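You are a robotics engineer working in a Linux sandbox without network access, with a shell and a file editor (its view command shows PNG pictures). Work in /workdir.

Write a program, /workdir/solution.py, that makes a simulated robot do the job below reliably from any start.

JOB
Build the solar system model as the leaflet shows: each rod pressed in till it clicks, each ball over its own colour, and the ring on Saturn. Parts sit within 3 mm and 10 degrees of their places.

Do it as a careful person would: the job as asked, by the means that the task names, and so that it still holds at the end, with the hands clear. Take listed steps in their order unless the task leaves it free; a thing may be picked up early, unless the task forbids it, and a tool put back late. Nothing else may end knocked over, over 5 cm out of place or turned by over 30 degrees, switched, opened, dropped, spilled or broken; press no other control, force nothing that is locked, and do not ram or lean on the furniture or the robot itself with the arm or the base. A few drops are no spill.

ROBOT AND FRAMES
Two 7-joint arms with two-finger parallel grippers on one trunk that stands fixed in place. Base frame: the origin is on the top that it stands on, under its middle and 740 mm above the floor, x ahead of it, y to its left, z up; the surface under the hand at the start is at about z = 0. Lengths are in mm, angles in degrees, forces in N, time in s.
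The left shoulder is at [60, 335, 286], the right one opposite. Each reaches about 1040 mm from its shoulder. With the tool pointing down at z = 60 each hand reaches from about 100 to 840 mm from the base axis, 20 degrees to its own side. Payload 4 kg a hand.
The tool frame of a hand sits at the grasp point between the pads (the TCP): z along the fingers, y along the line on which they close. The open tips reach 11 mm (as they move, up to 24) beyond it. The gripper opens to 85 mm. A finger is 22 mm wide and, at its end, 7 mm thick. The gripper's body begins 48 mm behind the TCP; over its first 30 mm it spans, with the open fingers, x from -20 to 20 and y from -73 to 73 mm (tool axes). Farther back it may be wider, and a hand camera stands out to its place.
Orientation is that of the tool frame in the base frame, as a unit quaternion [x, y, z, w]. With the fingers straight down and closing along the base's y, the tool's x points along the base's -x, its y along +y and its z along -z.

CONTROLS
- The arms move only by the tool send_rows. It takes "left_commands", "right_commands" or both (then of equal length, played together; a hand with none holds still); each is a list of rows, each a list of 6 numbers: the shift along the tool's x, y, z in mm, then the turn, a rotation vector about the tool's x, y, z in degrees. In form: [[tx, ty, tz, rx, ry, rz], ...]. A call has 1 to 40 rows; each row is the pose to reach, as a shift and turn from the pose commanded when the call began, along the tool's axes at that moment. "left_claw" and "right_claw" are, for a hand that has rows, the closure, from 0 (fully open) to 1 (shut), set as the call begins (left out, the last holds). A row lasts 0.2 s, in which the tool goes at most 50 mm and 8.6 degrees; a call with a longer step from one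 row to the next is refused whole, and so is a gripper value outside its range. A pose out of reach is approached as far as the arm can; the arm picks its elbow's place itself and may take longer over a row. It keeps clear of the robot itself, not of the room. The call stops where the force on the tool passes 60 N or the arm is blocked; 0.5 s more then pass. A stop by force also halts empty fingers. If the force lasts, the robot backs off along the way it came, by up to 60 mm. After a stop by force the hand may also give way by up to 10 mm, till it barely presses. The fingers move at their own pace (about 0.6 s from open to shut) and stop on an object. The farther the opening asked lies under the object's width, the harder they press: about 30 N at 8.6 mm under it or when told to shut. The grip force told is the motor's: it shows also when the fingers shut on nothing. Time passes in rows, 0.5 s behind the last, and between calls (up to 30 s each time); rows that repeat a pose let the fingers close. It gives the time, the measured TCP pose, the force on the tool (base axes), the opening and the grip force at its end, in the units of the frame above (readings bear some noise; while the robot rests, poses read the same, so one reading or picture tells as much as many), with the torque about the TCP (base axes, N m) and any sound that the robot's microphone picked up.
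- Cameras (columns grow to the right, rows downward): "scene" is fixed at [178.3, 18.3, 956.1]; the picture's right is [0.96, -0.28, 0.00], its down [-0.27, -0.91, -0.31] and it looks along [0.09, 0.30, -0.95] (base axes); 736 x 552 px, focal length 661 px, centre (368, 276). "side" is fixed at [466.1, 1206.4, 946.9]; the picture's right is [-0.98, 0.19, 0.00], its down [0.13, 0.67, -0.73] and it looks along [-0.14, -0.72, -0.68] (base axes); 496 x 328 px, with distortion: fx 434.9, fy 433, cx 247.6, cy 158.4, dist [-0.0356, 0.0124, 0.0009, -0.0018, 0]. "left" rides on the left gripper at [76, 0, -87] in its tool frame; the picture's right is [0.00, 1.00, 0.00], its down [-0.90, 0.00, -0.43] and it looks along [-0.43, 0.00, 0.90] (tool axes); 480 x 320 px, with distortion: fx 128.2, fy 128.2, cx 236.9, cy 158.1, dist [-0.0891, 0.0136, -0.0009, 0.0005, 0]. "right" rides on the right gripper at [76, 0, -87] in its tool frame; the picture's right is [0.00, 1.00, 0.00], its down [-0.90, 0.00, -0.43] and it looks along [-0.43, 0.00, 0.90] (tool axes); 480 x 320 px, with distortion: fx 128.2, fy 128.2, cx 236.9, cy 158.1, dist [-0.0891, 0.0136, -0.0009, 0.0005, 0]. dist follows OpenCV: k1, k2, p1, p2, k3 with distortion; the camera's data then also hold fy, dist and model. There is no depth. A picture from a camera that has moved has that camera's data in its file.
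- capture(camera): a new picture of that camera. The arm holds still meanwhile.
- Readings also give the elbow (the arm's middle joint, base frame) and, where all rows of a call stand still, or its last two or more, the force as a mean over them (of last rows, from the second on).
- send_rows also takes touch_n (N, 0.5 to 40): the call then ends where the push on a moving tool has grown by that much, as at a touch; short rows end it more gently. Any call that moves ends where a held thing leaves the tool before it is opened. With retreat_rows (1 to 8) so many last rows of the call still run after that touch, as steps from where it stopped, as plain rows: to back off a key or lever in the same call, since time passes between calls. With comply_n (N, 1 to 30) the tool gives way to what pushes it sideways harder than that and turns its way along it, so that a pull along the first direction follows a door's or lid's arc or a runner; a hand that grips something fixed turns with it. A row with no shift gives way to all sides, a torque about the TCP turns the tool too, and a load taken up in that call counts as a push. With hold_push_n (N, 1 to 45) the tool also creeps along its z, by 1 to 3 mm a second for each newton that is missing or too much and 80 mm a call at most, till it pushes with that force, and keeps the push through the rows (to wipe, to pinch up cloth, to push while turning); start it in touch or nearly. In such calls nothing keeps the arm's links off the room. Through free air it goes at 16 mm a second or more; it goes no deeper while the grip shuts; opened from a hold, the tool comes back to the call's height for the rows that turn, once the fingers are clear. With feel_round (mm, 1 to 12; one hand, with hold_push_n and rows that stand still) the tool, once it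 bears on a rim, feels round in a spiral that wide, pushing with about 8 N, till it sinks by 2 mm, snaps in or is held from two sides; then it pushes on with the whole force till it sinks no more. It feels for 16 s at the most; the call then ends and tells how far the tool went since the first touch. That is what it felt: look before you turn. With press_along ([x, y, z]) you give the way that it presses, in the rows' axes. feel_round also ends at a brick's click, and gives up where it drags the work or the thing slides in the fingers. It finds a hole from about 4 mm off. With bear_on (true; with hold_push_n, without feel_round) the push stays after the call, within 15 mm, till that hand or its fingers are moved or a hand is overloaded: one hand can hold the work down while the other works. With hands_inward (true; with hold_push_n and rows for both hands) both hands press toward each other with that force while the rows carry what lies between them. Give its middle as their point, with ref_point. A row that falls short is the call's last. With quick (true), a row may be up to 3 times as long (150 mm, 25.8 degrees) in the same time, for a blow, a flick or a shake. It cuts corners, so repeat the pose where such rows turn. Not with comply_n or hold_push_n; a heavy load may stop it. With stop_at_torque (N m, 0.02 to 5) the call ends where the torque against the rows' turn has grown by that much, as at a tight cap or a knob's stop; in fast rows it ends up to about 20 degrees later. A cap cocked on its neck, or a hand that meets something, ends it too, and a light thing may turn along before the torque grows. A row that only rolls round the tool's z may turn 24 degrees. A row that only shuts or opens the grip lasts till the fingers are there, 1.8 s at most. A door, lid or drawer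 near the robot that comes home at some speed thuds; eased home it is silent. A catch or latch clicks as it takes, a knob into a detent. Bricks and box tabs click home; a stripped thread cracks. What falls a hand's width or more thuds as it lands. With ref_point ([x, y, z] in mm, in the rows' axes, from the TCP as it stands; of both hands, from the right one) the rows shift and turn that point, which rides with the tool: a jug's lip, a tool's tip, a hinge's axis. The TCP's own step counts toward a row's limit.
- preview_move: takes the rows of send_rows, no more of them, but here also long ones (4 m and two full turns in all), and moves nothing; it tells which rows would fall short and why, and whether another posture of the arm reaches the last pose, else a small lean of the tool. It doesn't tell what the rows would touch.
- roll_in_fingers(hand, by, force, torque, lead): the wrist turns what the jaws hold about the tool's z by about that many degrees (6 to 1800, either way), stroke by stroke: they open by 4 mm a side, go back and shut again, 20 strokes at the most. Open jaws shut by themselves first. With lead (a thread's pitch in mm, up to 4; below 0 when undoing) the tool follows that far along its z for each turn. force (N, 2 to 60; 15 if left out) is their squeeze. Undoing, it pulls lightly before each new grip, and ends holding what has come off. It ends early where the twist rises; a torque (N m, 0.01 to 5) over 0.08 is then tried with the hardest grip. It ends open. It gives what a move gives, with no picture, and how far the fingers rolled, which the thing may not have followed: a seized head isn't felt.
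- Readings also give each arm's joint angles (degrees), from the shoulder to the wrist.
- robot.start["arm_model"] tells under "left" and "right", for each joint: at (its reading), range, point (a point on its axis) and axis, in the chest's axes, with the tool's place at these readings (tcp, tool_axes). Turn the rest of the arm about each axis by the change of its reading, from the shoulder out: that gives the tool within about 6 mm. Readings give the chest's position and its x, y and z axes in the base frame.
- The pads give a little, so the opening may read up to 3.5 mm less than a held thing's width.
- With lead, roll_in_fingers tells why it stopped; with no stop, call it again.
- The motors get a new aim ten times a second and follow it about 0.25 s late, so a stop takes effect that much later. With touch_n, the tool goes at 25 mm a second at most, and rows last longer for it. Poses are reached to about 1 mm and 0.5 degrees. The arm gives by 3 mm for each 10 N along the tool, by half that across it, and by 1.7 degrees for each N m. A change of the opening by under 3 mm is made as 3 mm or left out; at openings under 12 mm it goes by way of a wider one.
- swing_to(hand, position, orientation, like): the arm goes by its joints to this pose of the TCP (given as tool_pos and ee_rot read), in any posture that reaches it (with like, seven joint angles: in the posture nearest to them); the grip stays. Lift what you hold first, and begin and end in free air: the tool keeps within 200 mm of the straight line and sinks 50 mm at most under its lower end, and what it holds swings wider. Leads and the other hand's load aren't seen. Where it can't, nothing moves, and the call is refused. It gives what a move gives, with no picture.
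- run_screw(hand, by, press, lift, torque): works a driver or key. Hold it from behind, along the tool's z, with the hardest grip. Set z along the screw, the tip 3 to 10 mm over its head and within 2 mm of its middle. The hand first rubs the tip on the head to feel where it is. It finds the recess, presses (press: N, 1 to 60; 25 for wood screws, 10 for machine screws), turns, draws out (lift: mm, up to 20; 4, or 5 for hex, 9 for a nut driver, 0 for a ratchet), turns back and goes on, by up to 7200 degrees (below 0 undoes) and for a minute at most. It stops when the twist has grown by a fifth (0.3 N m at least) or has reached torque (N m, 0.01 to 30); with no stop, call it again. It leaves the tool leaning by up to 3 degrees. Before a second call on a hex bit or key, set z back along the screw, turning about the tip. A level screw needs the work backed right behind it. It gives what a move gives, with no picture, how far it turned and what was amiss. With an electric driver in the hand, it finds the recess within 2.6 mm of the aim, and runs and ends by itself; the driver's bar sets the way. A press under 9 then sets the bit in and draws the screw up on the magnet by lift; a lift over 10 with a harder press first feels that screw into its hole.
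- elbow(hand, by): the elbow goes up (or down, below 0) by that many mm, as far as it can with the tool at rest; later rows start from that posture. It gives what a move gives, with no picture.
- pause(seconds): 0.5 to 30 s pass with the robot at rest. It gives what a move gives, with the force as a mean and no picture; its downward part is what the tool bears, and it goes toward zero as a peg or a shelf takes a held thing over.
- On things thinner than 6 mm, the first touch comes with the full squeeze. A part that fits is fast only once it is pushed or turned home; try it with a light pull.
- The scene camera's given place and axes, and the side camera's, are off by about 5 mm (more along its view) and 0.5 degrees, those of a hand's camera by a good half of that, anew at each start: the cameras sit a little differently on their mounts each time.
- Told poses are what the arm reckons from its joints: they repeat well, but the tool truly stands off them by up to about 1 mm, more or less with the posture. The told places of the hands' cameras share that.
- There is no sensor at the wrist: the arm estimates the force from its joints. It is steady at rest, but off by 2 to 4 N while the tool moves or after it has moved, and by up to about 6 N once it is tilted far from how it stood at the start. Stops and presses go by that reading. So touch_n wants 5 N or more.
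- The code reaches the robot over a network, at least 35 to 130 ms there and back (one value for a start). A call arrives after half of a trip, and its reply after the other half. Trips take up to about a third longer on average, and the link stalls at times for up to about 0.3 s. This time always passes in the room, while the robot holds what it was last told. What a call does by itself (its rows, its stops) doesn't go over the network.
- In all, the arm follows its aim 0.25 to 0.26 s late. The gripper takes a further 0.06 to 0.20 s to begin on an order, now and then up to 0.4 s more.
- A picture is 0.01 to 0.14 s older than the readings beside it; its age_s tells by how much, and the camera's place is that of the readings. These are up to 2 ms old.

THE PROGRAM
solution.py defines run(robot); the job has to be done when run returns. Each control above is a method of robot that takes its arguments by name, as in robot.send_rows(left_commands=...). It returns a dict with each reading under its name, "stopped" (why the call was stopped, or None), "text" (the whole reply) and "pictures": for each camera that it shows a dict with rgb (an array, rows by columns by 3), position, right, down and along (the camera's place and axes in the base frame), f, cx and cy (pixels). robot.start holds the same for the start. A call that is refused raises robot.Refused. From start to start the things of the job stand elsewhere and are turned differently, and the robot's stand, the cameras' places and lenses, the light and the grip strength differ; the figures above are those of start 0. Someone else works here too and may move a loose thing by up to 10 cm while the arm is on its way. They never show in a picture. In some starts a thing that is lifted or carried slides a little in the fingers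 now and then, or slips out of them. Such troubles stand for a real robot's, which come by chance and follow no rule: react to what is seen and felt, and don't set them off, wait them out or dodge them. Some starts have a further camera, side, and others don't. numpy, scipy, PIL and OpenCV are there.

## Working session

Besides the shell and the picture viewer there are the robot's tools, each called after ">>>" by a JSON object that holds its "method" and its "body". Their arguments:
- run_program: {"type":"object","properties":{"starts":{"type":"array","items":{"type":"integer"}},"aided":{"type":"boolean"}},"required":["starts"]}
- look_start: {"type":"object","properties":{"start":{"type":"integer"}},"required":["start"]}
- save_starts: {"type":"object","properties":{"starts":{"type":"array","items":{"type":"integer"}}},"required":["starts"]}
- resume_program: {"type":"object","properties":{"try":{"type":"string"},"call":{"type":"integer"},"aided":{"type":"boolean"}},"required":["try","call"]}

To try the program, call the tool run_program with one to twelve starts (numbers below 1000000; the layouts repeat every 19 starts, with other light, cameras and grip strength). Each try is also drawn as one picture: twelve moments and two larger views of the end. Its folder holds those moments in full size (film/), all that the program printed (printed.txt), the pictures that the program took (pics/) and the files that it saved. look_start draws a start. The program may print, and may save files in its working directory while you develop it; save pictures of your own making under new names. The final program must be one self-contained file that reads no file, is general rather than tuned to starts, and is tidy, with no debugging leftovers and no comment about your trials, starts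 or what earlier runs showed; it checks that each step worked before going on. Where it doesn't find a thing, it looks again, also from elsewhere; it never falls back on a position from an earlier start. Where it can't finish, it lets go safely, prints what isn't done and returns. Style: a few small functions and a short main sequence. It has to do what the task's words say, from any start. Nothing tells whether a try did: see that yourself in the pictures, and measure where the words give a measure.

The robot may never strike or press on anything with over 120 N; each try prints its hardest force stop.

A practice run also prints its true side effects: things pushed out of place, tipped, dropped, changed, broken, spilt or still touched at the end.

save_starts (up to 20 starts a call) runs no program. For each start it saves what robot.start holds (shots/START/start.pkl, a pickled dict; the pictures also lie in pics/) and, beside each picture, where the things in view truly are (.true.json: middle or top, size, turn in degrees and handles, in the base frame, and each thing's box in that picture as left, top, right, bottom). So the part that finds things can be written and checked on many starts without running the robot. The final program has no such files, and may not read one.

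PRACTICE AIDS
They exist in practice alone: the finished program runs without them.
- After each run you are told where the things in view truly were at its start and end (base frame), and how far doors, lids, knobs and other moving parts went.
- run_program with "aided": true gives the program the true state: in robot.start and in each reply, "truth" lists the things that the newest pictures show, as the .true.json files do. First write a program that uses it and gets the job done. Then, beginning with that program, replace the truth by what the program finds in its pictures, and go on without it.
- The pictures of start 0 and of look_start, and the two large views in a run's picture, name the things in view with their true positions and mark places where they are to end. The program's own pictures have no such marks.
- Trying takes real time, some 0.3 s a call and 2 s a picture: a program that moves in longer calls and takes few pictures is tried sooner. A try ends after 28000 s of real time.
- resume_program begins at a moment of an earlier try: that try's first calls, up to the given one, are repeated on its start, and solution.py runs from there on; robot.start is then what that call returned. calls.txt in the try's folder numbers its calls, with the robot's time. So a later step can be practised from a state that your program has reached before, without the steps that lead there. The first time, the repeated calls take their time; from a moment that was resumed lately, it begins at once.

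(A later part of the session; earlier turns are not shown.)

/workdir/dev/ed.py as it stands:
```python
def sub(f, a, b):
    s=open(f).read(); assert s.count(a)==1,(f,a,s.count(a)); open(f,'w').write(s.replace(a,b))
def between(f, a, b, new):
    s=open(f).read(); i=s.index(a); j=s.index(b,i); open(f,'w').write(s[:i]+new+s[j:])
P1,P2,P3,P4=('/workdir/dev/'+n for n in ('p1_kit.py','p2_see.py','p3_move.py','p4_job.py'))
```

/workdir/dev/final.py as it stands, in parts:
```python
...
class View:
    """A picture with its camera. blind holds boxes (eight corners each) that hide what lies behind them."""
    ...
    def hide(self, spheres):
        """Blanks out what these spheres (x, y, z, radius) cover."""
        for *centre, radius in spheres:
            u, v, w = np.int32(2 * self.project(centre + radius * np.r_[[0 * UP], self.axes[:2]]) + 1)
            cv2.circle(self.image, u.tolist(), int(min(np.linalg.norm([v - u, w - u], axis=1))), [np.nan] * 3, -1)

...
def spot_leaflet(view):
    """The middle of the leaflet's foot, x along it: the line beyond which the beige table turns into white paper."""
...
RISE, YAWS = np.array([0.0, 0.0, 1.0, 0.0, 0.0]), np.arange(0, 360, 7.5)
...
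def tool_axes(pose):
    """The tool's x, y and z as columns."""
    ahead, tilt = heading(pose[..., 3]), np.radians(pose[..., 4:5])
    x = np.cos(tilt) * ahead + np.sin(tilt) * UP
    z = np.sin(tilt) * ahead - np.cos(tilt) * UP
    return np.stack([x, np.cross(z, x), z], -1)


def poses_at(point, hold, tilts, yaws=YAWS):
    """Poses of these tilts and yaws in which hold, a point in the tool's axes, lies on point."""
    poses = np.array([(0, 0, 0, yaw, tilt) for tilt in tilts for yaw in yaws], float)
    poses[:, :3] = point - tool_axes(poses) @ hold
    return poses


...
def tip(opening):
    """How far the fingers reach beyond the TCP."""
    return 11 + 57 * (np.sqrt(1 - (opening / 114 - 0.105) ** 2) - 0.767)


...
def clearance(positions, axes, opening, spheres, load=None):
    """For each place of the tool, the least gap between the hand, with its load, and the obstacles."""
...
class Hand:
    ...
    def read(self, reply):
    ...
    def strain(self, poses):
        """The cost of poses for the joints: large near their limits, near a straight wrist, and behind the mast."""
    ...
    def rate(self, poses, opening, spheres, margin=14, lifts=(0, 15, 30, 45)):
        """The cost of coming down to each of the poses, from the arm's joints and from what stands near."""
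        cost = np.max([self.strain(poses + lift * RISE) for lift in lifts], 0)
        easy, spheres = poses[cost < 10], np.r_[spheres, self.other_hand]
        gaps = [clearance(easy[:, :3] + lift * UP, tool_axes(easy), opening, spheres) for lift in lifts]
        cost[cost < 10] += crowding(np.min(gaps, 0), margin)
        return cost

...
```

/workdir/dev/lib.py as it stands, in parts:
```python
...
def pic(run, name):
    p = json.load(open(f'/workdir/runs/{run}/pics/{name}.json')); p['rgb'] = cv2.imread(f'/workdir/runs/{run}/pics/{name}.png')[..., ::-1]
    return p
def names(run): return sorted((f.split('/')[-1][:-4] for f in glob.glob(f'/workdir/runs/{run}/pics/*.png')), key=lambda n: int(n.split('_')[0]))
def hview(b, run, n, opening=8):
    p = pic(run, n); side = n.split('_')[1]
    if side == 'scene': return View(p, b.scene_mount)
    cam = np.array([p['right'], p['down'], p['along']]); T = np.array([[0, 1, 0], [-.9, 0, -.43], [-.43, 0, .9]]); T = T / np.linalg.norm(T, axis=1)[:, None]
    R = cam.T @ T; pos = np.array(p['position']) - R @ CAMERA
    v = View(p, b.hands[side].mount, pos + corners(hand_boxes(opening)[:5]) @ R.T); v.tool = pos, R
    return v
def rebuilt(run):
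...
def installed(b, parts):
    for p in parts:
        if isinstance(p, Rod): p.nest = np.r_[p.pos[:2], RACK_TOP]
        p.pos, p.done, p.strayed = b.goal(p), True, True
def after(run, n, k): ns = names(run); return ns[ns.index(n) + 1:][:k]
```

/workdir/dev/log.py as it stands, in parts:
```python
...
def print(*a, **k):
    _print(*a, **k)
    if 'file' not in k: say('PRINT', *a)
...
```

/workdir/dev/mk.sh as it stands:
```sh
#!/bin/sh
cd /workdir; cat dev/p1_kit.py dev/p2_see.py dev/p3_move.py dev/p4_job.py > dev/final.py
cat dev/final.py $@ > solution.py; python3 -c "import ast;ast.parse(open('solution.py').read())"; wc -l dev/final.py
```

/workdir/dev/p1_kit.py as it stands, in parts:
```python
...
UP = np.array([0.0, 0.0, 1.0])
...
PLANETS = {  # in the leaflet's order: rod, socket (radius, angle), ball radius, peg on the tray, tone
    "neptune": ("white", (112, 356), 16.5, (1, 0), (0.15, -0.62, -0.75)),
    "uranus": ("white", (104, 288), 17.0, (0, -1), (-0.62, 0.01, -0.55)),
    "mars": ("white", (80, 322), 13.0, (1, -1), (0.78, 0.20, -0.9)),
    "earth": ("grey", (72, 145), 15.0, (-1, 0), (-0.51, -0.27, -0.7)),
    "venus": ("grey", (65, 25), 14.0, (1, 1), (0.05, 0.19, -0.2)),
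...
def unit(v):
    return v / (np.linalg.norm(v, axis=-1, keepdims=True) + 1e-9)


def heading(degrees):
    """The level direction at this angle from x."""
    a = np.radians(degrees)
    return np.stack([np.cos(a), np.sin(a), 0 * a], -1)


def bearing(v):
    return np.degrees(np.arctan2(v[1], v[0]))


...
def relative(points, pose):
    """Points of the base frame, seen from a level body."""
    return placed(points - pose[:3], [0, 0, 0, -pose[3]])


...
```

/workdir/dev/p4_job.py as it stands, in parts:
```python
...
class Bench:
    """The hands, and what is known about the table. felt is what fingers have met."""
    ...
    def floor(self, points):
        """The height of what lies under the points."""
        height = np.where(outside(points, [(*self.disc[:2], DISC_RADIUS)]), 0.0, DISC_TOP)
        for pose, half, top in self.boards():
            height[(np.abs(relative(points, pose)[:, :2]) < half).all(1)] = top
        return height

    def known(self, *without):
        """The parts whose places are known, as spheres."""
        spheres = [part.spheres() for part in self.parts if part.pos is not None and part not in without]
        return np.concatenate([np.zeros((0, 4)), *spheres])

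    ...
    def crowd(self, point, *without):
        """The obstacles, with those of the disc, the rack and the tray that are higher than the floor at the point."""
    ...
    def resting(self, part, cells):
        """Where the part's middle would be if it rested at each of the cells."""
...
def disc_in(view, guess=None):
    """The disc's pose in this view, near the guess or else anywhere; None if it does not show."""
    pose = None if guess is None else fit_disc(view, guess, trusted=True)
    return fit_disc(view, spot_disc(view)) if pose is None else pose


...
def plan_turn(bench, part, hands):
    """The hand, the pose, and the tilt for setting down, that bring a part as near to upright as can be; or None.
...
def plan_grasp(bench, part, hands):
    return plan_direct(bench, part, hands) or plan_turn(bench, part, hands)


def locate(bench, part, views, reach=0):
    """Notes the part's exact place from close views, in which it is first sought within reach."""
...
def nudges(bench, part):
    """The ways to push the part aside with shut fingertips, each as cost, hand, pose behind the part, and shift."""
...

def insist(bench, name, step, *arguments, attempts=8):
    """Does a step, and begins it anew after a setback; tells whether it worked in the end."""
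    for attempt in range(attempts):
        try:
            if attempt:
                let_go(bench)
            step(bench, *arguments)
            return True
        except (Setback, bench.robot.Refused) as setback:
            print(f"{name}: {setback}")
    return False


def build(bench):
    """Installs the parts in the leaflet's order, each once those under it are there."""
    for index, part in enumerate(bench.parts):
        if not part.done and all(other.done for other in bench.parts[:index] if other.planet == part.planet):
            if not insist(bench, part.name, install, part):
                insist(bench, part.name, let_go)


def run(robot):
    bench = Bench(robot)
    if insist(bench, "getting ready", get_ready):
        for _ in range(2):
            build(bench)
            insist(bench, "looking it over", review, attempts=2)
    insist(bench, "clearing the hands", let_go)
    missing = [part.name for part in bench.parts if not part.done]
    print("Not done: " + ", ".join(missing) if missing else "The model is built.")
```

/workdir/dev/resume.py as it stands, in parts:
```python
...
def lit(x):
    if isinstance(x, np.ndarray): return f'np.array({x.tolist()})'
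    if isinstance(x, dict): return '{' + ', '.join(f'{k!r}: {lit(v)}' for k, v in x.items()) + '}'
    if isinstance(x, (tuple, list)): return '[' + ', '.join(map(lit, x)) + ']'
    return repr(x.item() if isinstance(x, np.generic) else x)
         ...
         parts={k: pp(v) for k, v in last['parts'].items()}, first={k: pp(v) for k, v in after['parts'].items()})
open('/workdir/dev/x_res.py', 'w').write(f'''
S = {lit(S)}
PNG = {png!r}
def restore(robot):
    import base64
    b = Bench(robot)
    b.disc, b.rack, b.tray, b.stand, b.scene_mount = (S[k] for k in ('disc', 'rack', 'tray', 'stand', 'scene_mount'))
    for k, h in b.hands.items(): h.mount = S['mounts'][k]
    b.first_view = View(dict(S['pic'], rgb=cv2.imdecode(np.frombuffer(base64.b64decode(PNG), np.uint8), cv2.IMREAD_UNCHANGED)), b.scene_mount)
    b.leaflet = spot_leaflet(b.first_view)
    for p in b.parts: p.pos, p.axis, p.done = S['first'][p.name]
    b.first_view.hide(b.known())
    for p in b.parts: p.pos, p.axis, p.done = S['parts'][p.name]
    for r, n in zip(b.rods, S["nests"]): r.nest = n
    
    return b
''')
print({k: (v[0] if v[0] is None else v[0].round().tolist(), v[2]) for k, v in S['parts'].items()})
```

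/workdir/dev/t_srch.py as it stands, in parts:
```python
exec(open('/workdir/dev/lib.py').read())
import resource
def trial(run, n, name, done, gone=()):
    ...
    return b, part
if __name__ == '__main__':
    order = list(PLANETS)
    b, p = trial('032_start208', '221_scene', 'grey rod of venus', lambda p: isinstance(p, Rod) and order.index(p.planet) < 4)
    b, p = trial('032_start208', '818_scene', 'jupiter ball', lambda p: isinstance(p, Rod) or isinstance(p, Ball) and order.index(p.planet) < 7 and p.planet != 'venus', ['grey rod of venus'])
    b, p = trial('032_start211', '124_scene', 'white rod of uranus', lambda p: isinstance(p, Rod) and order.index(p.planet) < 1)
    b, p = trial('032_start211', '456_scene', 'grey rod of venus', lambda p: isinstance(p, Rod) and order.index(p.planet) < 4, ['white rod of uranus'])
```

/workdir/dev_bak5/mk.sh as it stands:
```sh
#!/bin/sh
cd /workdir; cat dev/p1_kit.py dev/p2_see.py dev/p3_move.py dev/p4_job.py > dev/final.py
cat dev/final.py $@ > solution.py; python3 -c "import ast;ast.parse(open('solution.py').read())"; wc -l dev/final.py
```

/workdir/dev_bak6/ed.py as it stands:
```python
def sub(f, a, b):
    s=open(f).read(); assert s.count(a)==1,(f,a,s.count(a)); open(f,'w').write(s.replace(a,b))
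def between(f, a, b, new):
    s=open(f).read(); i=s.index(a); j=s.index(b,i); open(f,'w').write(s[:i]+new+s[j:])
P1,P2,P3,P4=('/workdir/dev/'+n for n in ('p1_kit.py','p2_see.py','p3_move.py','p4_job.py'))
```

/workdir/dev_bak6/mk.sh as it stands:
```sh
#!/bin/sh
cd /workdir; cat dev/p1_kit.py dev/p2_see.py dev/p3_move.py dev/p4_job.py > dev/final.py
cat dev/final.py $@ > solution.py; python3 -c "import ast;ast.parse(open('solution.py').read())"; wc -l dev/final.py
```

```bash
cd /workdir; cat > /tmp/t.py <<'EOF'
exec(open('/workdir/dev/t_srch.py').read().split("if __name__")[0])
order = list(PLANETS)
run='032_start208'
b, p = trial(run, '221_scene', 'grey rod of venus', lambda p: isinstance(p, Rod) and order.index(p.planet) < 4)
views=[hview(b,run,n) for n in after(run,'221_scene',6)]
t0=time.time(); locate(b,p,views,50); print(p.pos,p.axis.round(2).tolist(),p.lost,time.time()-t0)
t0=time.time(); r=plan_grasp(b,p,list(b.hands.values())); print(r and (r[0].side,r[1],r[2]),time.time()-t0)
def try_nudge(b,part):
    t0=time.time()
    opts=sorted(nudges(b,part),key=lambda o:o[0]); print(len(opts),'nudges',time.time()-t0)
    start=part.pos
    for o in opts[:8]:
        part.pos=b.resting(part,start+o[3][None])[0]; r=plan_turn(b,part,list(b.hands.values())); part.pos=start
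        print(f'{o[0]:.1f}',o[1].side,o[2],o[3],'->',r and (r[0].side,r[1],r[2]))
try_nudge(b,p)
b, p = trial(run, '818_scene', 'jupiter ball', lambda p: isinstance(p, Rod) or isinstance(p, Ball) and order.index(p.planet) < 7 and p.planet != 'venus', ['grey rod of venus'])
p.pos=np.array([432,-140,23.])
spheres = b.crowd(p.pos)
poses = np.concatenate([poses_at(p.pos, [0, 0, back], (-36, -24, -10, 10, 30)) for back in (60, 90, 130)])
for h in b.hands.values(): print(h.side,(h.rate(poses,h.opening,spheres,25,[0])<1.5).sum())
for ax in (UP,-UP,heading(0),heading(90),heading(135),heading(-45),heading(200)):
    p.axis=ax; r=plan_grasp(b,p,list(b.hands.values())); print(ax,r and (r[0].side,r[1],r[2]))
try_nudge(b,p)
run='032_start211'
b=rebuilt(run); print(b.disc, disc_in(hview(b,run,'455_scene')))
EOF
python3 /tmp/t.py
```

```text
032_start208 221_scene grey rod of venus [0.64] [412. 450.  40.] [0.0, 0.0, 1.0] 9.0s 248 MB
[431.9 443.2   4. ] [-0.89, 0.46, 0.0] True 1.3670382499694824
None 0.09093189239501953
0 nudges 0.9707658290863037
032_start208 818_scene jupiter ball [0.8] [ 430.  -138.    22.2] [0.0, 0.0, 1.0] 0.3s 288 MB
left 0
right 51
[0. 0. 1.] ('right', array([ 430.4, -137.3,   31.5,  300. ,   52. ]), 52)
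[-0. -0. -1.] ('right', array([ 428.9, -135.9,   28.7,  127.5,  -38. ]), np.float64(52.0))
[1. 0. 0.] ('right', array([ 431.2, -139.2,   31.3,  135. ,  -32. ]), np.float64(-38.0))
[0. 1. 0.] ('right', array([ 428.9, -135.9,   28.7,  127.5,  -38. ]), np.float64(52.0))
[-0.7  0.7  0. ] ('right', array([ 428.4, -136.4,   28.7,  135. ,  -38. ]), np.float64(52.0))
[ 0.7 -0.7 -0. ] ('right', array([ 431.2, -139.2,   31.3,  135. ,  -32. ]), np.float64(-38.0))
[-0.9 -0.3  0. ] ('right', array([ 427.9, -136.9,   28.7,  142.5,  -38. ]), np.float64(52.0))
0 nudges 5.732109308242798
[317.7 328.2  24.  229.2] [378.4 340.4  24.7 292.7   0.3   0. ]
```

```bash
cd /workdir; cat > /tmp/t.py <<'EOF'
exec(open('/workdir/dev/t_srch.py').read().split("if __name__")[0])
order = list(PLANETS)
run='032_start208'
b=rebuilt(run); P={p.name:p for p in b.parts}; part=P['grey rod of venus']
installed(b,[p for p in b.rods[:4]]); part.pos=np.array([431.9,443.2,4.]); part.axis=unit(np.array([-.89,.46,0])); part.lost=True
print(b.disc,b.rack,b.stand,np.linalg.norm(part.pos[:2]-b.disc[:2]),relative(part.pos+np.outer([-40,0,40],part.axis),b.rack))
spheres, body = b.crowd(part.pos, part), part.spheres()
for way in heading(bearing(part.axis) + np.array([0, 180])):
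  for length in (30,55,80):
    track = np.linspace(0, length, 6)[:, None] * way
    apart = np.linalg.norm(body[:, None, :3] + track[:, None, None] - spheres[:, :3], axis=-1)
    room = (apart - spheres[:, 3] - body[:, 3:]).min((1, 2))
    behind = part.pos - (15 + part.foot) * way
    behind[2] = b.floor(np.array([behind, part.pos])).max() + 2.5
    points = behind + np.outer((0, -3, 3, -6, 6), np.cross(UP, way))
    poses = np.concatenate([poses_at(point, tip(0) * UP, [0], bearing(way) + YAWS[::12]) for point in points])
    h=b.hands['left']
    print(way,length,room,behind)
    print(np.array([clearance(poses[:,:3]+s,tool_axes(poses),0,spheres) for s in track]).min(0), h.strain(poses)[:4])
EOF
python3 /tmp/t.py; python3 dev/mont.py tmp/m1.png 2 2 runs/032_start208/pics/221_scene.png runs/032_start208/pics/231_left.png 2>&1 | tail -1; cat dev/mont.py
```

```text
[340.  333.   24.  239.2] [452.5 542.5   6.  315. ] [560.  435.   16.5] 143.487054580051 [[ 93.8 -72.6  -2. ]
 [ 55.6 -84.8  -2. ]
 [ 17.5 -96.9  -2. ]]
[-0.9  0.5  0. ] 30 [10.9 11.  11.  11.  11.  11. ] [480.8 417.9   2.5]
[-4.5 -4.5 -4.5 -4.5 -4.5 -4.5 -4.5 -4.5 -4.5 -4.5 -4.5 -4.5 -5.4 -4.5 -5.4 -4.5 -4.5 -4.5 -4.5 -4.5] [0.3 0.3 0.  0. ]
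[-0.9  0.5  0. ] 55 [10.9 10.9 10.9 11.  11.  10.9] [480.8 417.9   2.5]
[-4.5 -4.5 -4.5 -4.5 -4.5 -4.5 -4.5 -4.5 -4.5 -4.5 -4.5 -4.5 -5.4 -4.5 -5.4 -4.5 -4.5 -4.5 -4.5 -4.5] [0.3 0.3 0.  0. ]
[-0.9  0.5  0. ] 80 [10.9 10.9 10.9 10.9 10.9 11.8] [480.8 417.9   2.5]
[-4.5 -4.5 -4.5 -4.5 -4.5 -4.5 -4.5 -4.5 -4.5 -4.5 -4.5 -4.5 -5.4 -4.5 -5.4 -4.5 -5.8 -4.8 -5.8 -4.8] [0.3 0.3 0.  0. ]
[ 0.9 -0.5  0. ] 30 [10.9 11.  11.2 11.3 11.3 11.3] [383.  468.5   2.5]
[-4.5 -4.5 -4.5 -4.5 -4.5 -4.5 -4.5 -4.5 -4.5 -4.5 -4.5 -4.5 -5.8 -4.9 -5.8 -4.9 -4.5 -4.5 -4.5 -4.5] [0.8 0.8 1.1 1.1]
[ 0.9 -0.5  0. ] 55 [10.9 11.2 11.3 11.3 11.3 11.3] [383.  468.5   2.5]
[-4.5 -4.5 -4.5 -4.5 -4.5 -4.5 -4.5 -4.5 -4.5 -4.5 -4.5 -4.5 -5.8 -4.9 -5.8 -4.9 -4.5 -4.5 -4.5 -4.5] [0.8 0.8 1.1 1.1]
[ 0.9 -0.5  0. ] 80 [10.9 11.2 11.3 11.3 11.9 19.5] [383.  468.5   2.5]
[-4.5 -4.5 -4.5 -4.5 -4.5 -4.5 -4.5 -4.5 -4.5 -4.5 -4.5 -4.5 -5.8 -4.9 -5.8 -4.9 -5.4 -4.5 -5.4 -4.5] [0.8 0.8 1.1 1.1]
import sys,cv2,numpy as np,glob
# usage: mont.py out scale cols [crop=x0,y0,x1,y1] files...
out,sc,cols=sys.argv[1],float(sys.argv[2]),int(sys.argv[3])
a=sys.argv[4:]; crop=None
if a[0].startswith('crop='): crop=list(map(int,a[0][5:].split(','))); a=a[1:]
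ims=[]
for f in a:
    im=cv2.imread(f)
    if crop: im=im[crop[1]:crop[3],crop[0]:crop[2]]
    im=cv2.resize(im,None,fx=sc,fy=sc,interpolation=cv2.INTER_CUBIC)
    cv2.putText(im,f.split('/')[-1][:-4],(4,16),0,.5,(0,255,0),1)
    ims.append(im)
h=max(i.shape[0] for i in ims); w=max(i.shape[1] for i in ims)
W=np.zeros((h*((len(ims)+cols-1)//cols),w*cols,3),np.uint8)
for k,i in enumerate(ims): W[h*(k//cols):h*(k//cols)+i.shape[0],w*(k%cols):w*(k%cols)+i.shape[1]]=i
cv2.imwrite(out,W)
```

```bash
cd /workdir; ls start0 start0/pics tmp | head -60; ls tmp/*leaf* 2>/dev/null
```

```text
start0:
pics

start0/pics:
000_left.json
000_left.png
000_right.json
000_right.png
000_scene.json
000_scene.png
000_side.json
000_side.png

tmp:
032_start208.pkl
032_start211.pkl
a.png
a.py
a.txt
b.png
b.txt
d1.txt
d2.txt
e.py
leaf.png
lst.py
m1.png
m2.png
m_a.png
m_b.png
m_c.png
set.pkl
t.py
t1.py
t2.py
v.py
tmp/leaf.png
```

View /workdir/tmp/m1.png

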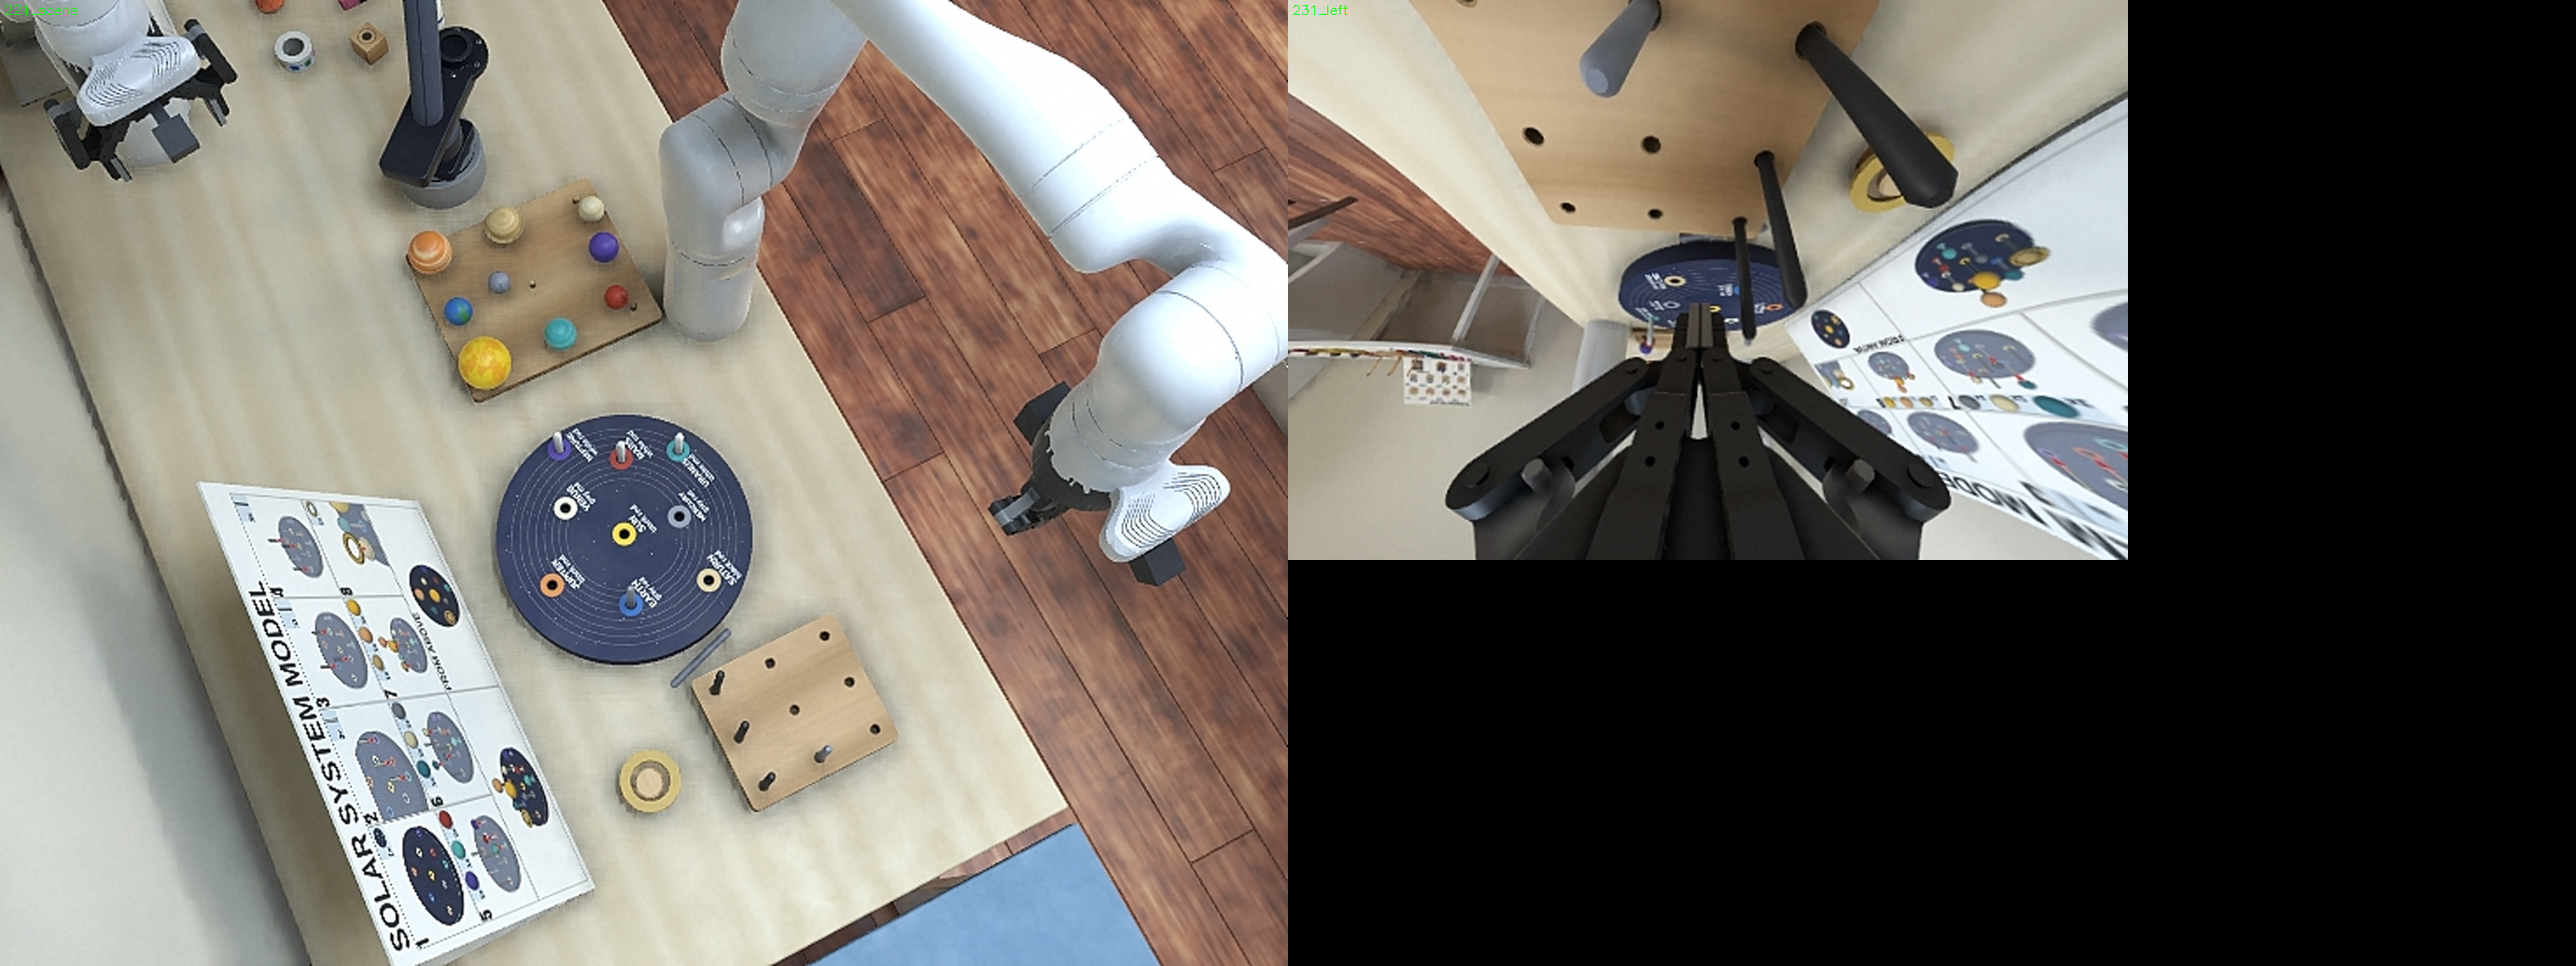

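```bash
cd /workdir; cat > /tmp/t.py <<'EOF'
exec(open('/workdir/dev/t_srch.py').read().split("if __name__")[0])
run='032_start208'
b=rebuilt(run); P={p.name:p for p in b.parts}; part=P['grey rod of venus']
installed(b,[p for p in b.rods if p is not part]); part.pos=np.array([431.9,443.2,4.]); part.axis=unit(np.array([-.89,.46,0])); part.lost=True
r=plan_grasp(b,part,list(b.hands.values())); print(r and (r[0].side,r[1],r[2]))
def try_nudge(b,part):
    t0=time.time()
    opts=sorted(nudges(b,part),key=lambda o:o[0]); print(len(opts),'nudges',time.time()-t0)
    start=part.pos
    for o in opts[:8]:
        part.pos=b.resting(part,start+o[3][None])[0]; r=plan_turn(b,part,list(b.hands.values())); part.pos=start
        print(f'{o[0]:.1f}',o[1].side,o[2],o[3],'->',r and (r[0].side,r[1],r[2]))
try_nudge(b,part)
spheres=b.crowd(part.pos,part); h=b.hands['left']
for way in heading(bearing(part.axis) + np.array([0, 180])):
  for length in (30,55,80):
    track = np.linspace(0, length, 6)[:, None] * way
    behind = part.pos - (15 + part.foot) * way
    behind[2] = b.floor(np.array([behind, part.pos])).max() + 2.5
    points = behind + np.outer((0, -3, 3, -6, 6), np.cross(UP, way))
    for tilt in (0,-15,15,-30,30):
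      poses = np.concatenate([poses_at(point+11*abs(np.sin(np.radians(tilt)))*UP, tip(0) * UP, [tilt], bearing(way) + YAWS[::12]) for point in points])
      c=np.array([clearance(poses[:,:3]+s,tool_axes(poses),0,spheres) for s in track]).min(0)
      print(way,length,tilt,c.max().round(1),poses[c.argmax()])
EOF
python3 /tmp/t.py
```

```text
None
6 nudges 0.995481014251709
1.0 left [385.8 473.8  26.5  62.7   0. ] [ 31.1 -16.1   0. ] -> ('left', array([487.7, 414.4,  27.2, 332.7, -38. ]), np.float64(52.0))
1.4 left [479.4 415.3  26.5 422.7   0. ] [-31.1  16.1   0. ] -> None
3.4 left [384.4 471.1  26.5  62.7   0. ] [ 53.3 -27.5   0. ] -> ('left', array([498.5, 408.8,  25.9, 332.7,  -2. ]), np.float64(-2.0))
3.8 left [480.8 417.9  26.5 422.7   0. ] [-53.3  27.5   0. ] -> ('left', array([336.1, 492.7,  27.2, 152.7, -38. ]), np.float64(52.0))
6.4 left [480.8 417.9  26.5 422.7   0. ] [-75.5  39.    0. ] -> ('left', array([331.7, 495. ,  27.2, 152.7, -38. ]), np.float64(52.0))
6.5 left [383.  468.5  26.5  62.7   0. ] [ 75.5 -39.    0. ] -> ('left', array([493.6, 411.3,  26.3, 332.7,   4. ]), np.float64(4.0))
[-0.9  0.5  0. ] 30 0 4.5 [479.4 415.3  26.5 422.7   0. ]
[-0.9  0.5  0. ] 30 -15 4.9 [483.5 409.8  28.5 332.7 -15. ]
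[-0.9  0.5  0. ] 30 15 4.9 [483.5 409.8  28.5 152.7  15. ]
[-0.9  0.5  0. ] 30 -30 7.5 [488.6 407.1  28.8 332.7 -30. ]
[-0.9  0.5  0. ] 30 30 7.5 [488.6 407.1  28.8 152.7  30. ]
[-0.9  0.5  0. ] 55 0 1.5 [480.8 417.9  26.5 422.7   0. ]
[-0.9  0.5  0. ] 55 -15 1.5 [484.9 412.4  28.5 332.7 -15. ]
[-0.9  0.5  0. ] 55 15 1.5 [484.9 412.4  28.5 152.7  15. ]
[-0.9  0.5  0. ] 55 -30 3.5 [490.  409.8  28.8 332.7 -30. ]
[-0.9  0.5  0. ] 55 30 3.5 [490.  409.8  28.8 152.7  30. ]
[-0.9  0.5  0. ] 80 0 1.1 [480.8 417.9  26.5 242.7   0. ]
[-0.9  0.5  0. ] 80 -15 0.5 [486.3 415.1  28.5 332.7 -15. ]
[-0.9  0.5  0. ] 80 15 0.5 [486.3 415.1  28.5 152.7  15. ]
[-0.9  0.5  0. ] 80 -30 0.5 [491.4 412.4  28.8 332.7 -30. ]
[-0.9  0.5  0. ] 80 30 0.5 [491.4 412.4  28.8 152.7  30. ]
[ 0.9 -0.5  0. ] 30 0 6.0 [385.8 473.8  26.5  62.7   0. ]
[ 0.9 -0.5  0. ] 30 -15 5.3 [387.3 476.6  28.5  62.7 -15. ]
[ 0.9 -0.5  0. ] 30 15 5.3 [387.3 476.6  28.5 242.7  15. ]
[ 0.9 -0.5  0. ] 30 -30 3.1 [395.1 465.6  28.8 -27.3 -30. ]
[ 0.9 -0.5  0. ] 30 30 3.1 [395.1 465.6  28.8 152.7  30. ]
[ 0.9 -0.5  0. ] 55 0 2.0 [384.4 471.1  26.5  62.7   0. ]
[ 0.9 -0.5  0. ] 55 -15 1.4 [385.9 474.   28.5  62.7 -15. ]
[ 0.9 -0.5  0. ] 55 15 1.4 [385.9 474.   28.5 242.7  15. ]
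[ 0.9 -0.5  0. ] 55 -30 0.4 [393.7 463.   28.8 -27.3 -30. ]
[ 0.9 -0.5  0. ] 55 30 0.4 [393.7 463.   28.8 152.7  30. ]
[ 0.9 -0.5  0. ] 80 0 1.1 [383.  468.5  26.5  62.7   0. ]
[ 0.9 -0.5  0. ] 80 -15 0.3 [384.5 471.3  28.5  62.7 -15. ]
[ 0.9 -0.5  0. ] 80 15 0.3 [384.5 471.3  28.5 242.7  15. ]
[ 0.9 -0.5  0. ] 80 -30 0.4 [393.7 463.   28.8 -27.3 -30. ]
[ 0.9 -0.5  0. ] 80 30 0.4 [393.7 463.   28.8 152.7  30. ]
```

```bash
cd /workdir; cat > /tmp/e.py <<'EOF'
exec(open('dev/ed.py').read())
between(P4, "def build(bench):", "def run(robot):", '''def build(bench):
    """Installs the parts in the leaflet's order, each once those under it are there.

    One that cannot be installed has another turn after the others of its kind, which may have been in the way."""
    for part in (*bench.rods, *bench.rods, *bench.balls, *bench.balls, bench.ring):
        under = [other for other in bench.parts[:bench.parts.index(part)] if other.planet == part.planet]
        if not part.done and all(other.done for other in under) and not insist(bench, part.name, install, part):
            insist(bench, part.name, let_go)


''')
sub(P4, "attempts=8", "attempts=6")
EOF
python3 /tmp/e.py; sed -n '205,222p;755,818p' runs/032_start208/calls.txt | cut -c1-130 | sed -n '1,20p;70,90p'; cat dev/x_t2.py
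cat > dev/resume2.py <<'EOF'
# usage: resume2.py RUN 'python code that edits bench b' -> dev/x_res.py
import sys, base64
exec(open('/workdir/dev/lib.py').read())
run = sys.argv[1]; b = rebuilt(run); P = {p.name: p for p in b.parts}
first = {p.name: (p.pos, p.axis, p.done) for p in b.parts}
exec(sys.argv[2])
pc = pic(run, [n for n in names(run)[4:] if 'scene' in n][3]); png = base64.b64encode(cv2.imencode('.png', np.array(pc.pop('rgb')))[1]).decode()
def lit(x):
    if isinstance(x, np.ndarray): return f'np.array({x.tolist()})'
    if isinstance(x, dict): return '{' + ', '.join(f'{k!r}: {lit(v)}' for k, v in x.items()) + '}'
    if isinstance(x, (tuple, list)): return '[' + ', '.join(map(lit, x)) + ']'
    return repr(x.item() if isinstance(x, np.generic) else x)
S = dict(nests=[r.nest for r in b.rods], disc=b.disc, rack=b.rack, tray=b.tray, stand=b.stand, scene_mount=b.scene_mount, mounts={k: h.mount for k, h in b.hands.items()}, pic=pc,
         parts={p.name: (p.pos, p.axis, p.done) for p in b.parts}, first=first)
open('/workdir/dev/x_res.py', 'w').write(f'''
S = {lit(S)}
PNG = {png!r}
def restore(robot):
    import base64
    b = Bench(robot)
    b.disc, b.rack, b.tray, b.stand, b.scene_mount = (S[k] for k in ('disc', 'rack', 'tray', 'stand', 'scene_mount'))
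    for k, h in b.hands.items(): h.mount = S['mounts'][k]
    b.first_view = View(dict(S['pic'], rgb=cv2.imdecode(np.frombuffer(base64.b64decode(PNG), np.uint8), cv2.IMREAD_UNCHANGED)), b.scene_mount)
    b.leaflet = spot_leaflet(b.first_view)
    for p in b.parts: p.pos, p.axis, p.done = S['first'][p.name]
    b.first_view.hide(b.known())
    for p in b.parts: p.pos, p.axis, p.done = S['parts'][p.name]
    for r, n in zip(b.rods, S["nests"]): r.nest = n
    return b
''')
print({k: (v[0] if v[0] is None else v[0].round().tolist(), v[2]) for k, v in S['parts'].items()})
EOF
```

```text
205 370.7 s capture
206 371.8 s send_rows
207 375.2 s swing_to
208 376.4 s send_rows
209 376.4 s capture
210 377.8 s send_rows
211 384.3 s swing_to
212 385.2 s send_rows
213 385.3 s capture
214 389.8 s send_rows
215 391.0 s send_rows
216 392.9 s swing_to
217 394.2 s send_rows
218 396.5 s send_rows
219 398.1 s send_rows
220 399.8 s send_rows
221 401.1 s send_rows
222 408.2 s swing_to
755 1391.4 s send_rows
756 1393.1 s send_rows
806 1462.3 s swing_to
807 1464.7 s swing_to
808 1464.8 s capture
809 1467.2 s swing_to
810 1467.3 s capture
811 1469.7 s swing_to
812 1469.7 s capture
813 1469.9 s capture
814 1472.2 s swing_to
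815 1472.3 s capture
816 1475.3 s swing_to
817 1475.4 s capture
818 1478.2 s swing_to

SEED, CHANCE, WANT = 5, 1.0, lambda p: p.name in ('jupiter ball', 'sun ball', 'ring')
def _run(robot):
    b = restore(robot)
    build(b)
    insist(b, "looking it over", review, attempts=2)
    insist(b, "clearing", let_go)
    print('not done', [p.name for p in b.parts if not p.done])
```

```bash
cd /workdir; sed -n '222,230p;796,814p' runs/032_start208/calls.txt | cut -c1-130 | tr '\n' ';'; head -3 runs/032_start208/calls.txt; grep -n capture runs/032_start208/calls.txt | awk '{printf "%s ", $1}' | cut -c1-600
```

```text
222 408.2 s swing_to;223 408.3 s capture;224 408.4 s capture;225 424.3 s swing_to;226 424.4 s capture;227 430.4 s swing_to;228 431.6 s send_rows;229 431.6 s capture;230 433.2 s send_rows;796 1449.9 s capture;797 1452.2 s swing_to;798 1452.2 s capture;799 1453.8 s swing_to;800 1453.9 s capture;801 1454.1 s capture;802 1456.4 s swing_to;803 1456.5 s capture;804 1459.5 s swing_to;805 1459.5 s capture;806 1462.3 s swing_to;807 1464.7 s swing_to;808 1464.8 s capture;809 1467.2 s swing_to;810 1467.3 s capture;811 1469.7 s swing_to;812 1469.7 s capture;813 1469.9 s capture;814 1472.2 s swing_to;1 8.2 s swing_to
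2 15.7 s swing_to
3 15.7 s capture
3:3 4:4 6:6 8:8 10:10 12:12 14:14 17:17 19:19 21:21 23:23 25:25 27:27 28:28 31:31 35:35 38:38 48:48 63:63 65:65 68:68 78:78 100:100 103:103 106:106 117:117 131:131 135:135 138:138 150:150 172:172 176:176 179:179 191:191 192:192 194:194 197:197 201:201 205:205 209:209 213:213 223:223 224:224 226:226 229:229 233:233 237:237 241:241 245:245 255:255 256:256 258:258 261:261 265:265 269:269 273:273 277:277 287:287 288:288 290:290 293:293 297:297 301:301 305:305 309:309 319:319 320:320 322:322 325:325 329:329 333:333 337:337 341:341 351:351 352:352 354:354 357:357 361:361 365:365 369:369 373:373 383:
```

```bash
cd /workdir; python3 dev/resume2.py 032_start208 'installed(b,b.rods[:4]); p=P["grey rod of venus"]; p.nest=np.r_[p.pos[:2],RACK_TOP]; p.pos=None' | cut -c1-400
cat > dev/x_t4.py <<'EOF'

def _run(robot):
    b = restore(robot)
    build(b)
    insist(b, "looking it over", review, attempts=2)
    insist(b, "clearing", let_go)
    print('not done', [p.name for p in b.parts if not p.done])
EOF
sh dev/mk.sh dev/log.py dev/x_res.py dev/x_t4.py
```

```text
{'white rod of neptune': ([276.0, 241.0, 38.0], True), 'white rod of uranus': ([239.0, 356.0, 38.0], True), 'white rod of mars': ([265.0, 304.0, 38.0], True), 'grey rod of earth': ([406.0, 363.0, 49.0], True), 'grey rod of venus': (None, False), 'grey rod of mercury': ([488.0, 578.0, 46.0], False), 'black rod of saturn': ([460.0, 465.0, 57.0], False), 'black rod of jupiter': ([495.0, 500.0, 57.0],
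1462 dev/final.py
```

>>> {"method": "resume_program", "body": {"try": "032_start208", "call": 190, "aided": true}}

```text
start 208: the program ran to its end; ended at 1839 s after 801 calls; force stops 0; side effects: none; picture: runs/034_start208/film.png
truly, at the start (base frame, mm): orbit disc middle [340.0, 334.0, 12.0], turned -121.0 degrees; sun ball middle [217.0, 139.0, 39.0], turned -135.0 degrees; mercury ball middle [119.0, 116.0, 23.0], turned -161.0 degrees; venus ball middle [5.0, 180.0, 25.0], turned -127.0 degrees; earth ball middle [166.0, 88.0, 26.0], turned -135.0 degrees; mars ball middle [96.0, 240.0, 24.0], turned -124.0 degrees; jupiter ball middle [115.0, 37.0, 35.0], turned -135.0 degrees; saturn ball middle [55.0, 98.0, 30.0], turned -135.0 degrees; uranus ball middle [157.0, 199.0, 28.0], turned -135.0 degrees; neptune ball middle [46.0, 209.0, 28.0], turned -135.0 degrees; planet ring middle [560.0, 435.0, 17.0], turned 120.0 degrees; long rod middle [460.0, 467.0, 57.0], turned 135.0 degrees; medium rod middle [417.0, 509.0, 46.0], turned 135.0 degrees; medium rod middle [453.0, 544.0, 46.0], turned 135.0 degrees; medium rod middle [488.0, 580.0, 46.0], turned 135.0 degrees; short rod middle [375.0, 552.0, 35.0], turned 135.0 degrees
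truly, at the end (base frame, mm): orbit disc middle [340.0, 333.0, 12.0], turned -121.0 degrees; sun ball middle [340.0, 334.0, 118.0], turned 106.0 degrees; mercury ball middle [305.0, 380.0, 87.0], turned 170.0 degrees; venus ball middle [333.0, 269.0, 86.0], turned 83.0 degrees; earth ball middle [406.0, 363.0, 86.0], turned -90.0 degrees; mars ball middle [266.0, 304.0, 64.0], turned -122.0 degrees; jupiter ball middle [412.0, 283.0, 114.0], turned 105.0 degrees; saturn ball middle [358.0, 428.0, 108.0], turned 75.0 degrees; uranus ball middle [239.0, 356.0, 64.0], turned 165.0 degrees; neptune ball middle [277.0, 242.0, 64.0], turned 100.0 degrees; planet ring middle [358.0, 428.0, 108.0], turned 135.0 degrees; long rod middle [358.0, 428.0, 60.0], turned 134.0 degrees; medium rod middle [406.0, 363.0, 49.0], turned 142.0 degrees; medium rod middle [334.0, 269.0, 49.0], turned -41.0 degrees; medium rod middle [305.0, 380.0, 49.0], turned 60.0 degrees; short rod middle [276.0, 241.0, 38.0], turned 113.0 degrees
grey rod of venus: no hand can get at it
grey rod of venus: no hand can get at it
grey rod of venus: no hand can get at it
grey rod of venus: no hand can get at it
grey rod of venus: no hand can get at it
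grey rod of venus: no hand can get at it
grey rod of venus: it is not where it was thought to be
grey rod of venus: it is not where it was thought to be
not done []
end 1464 s real, cpu 166
```

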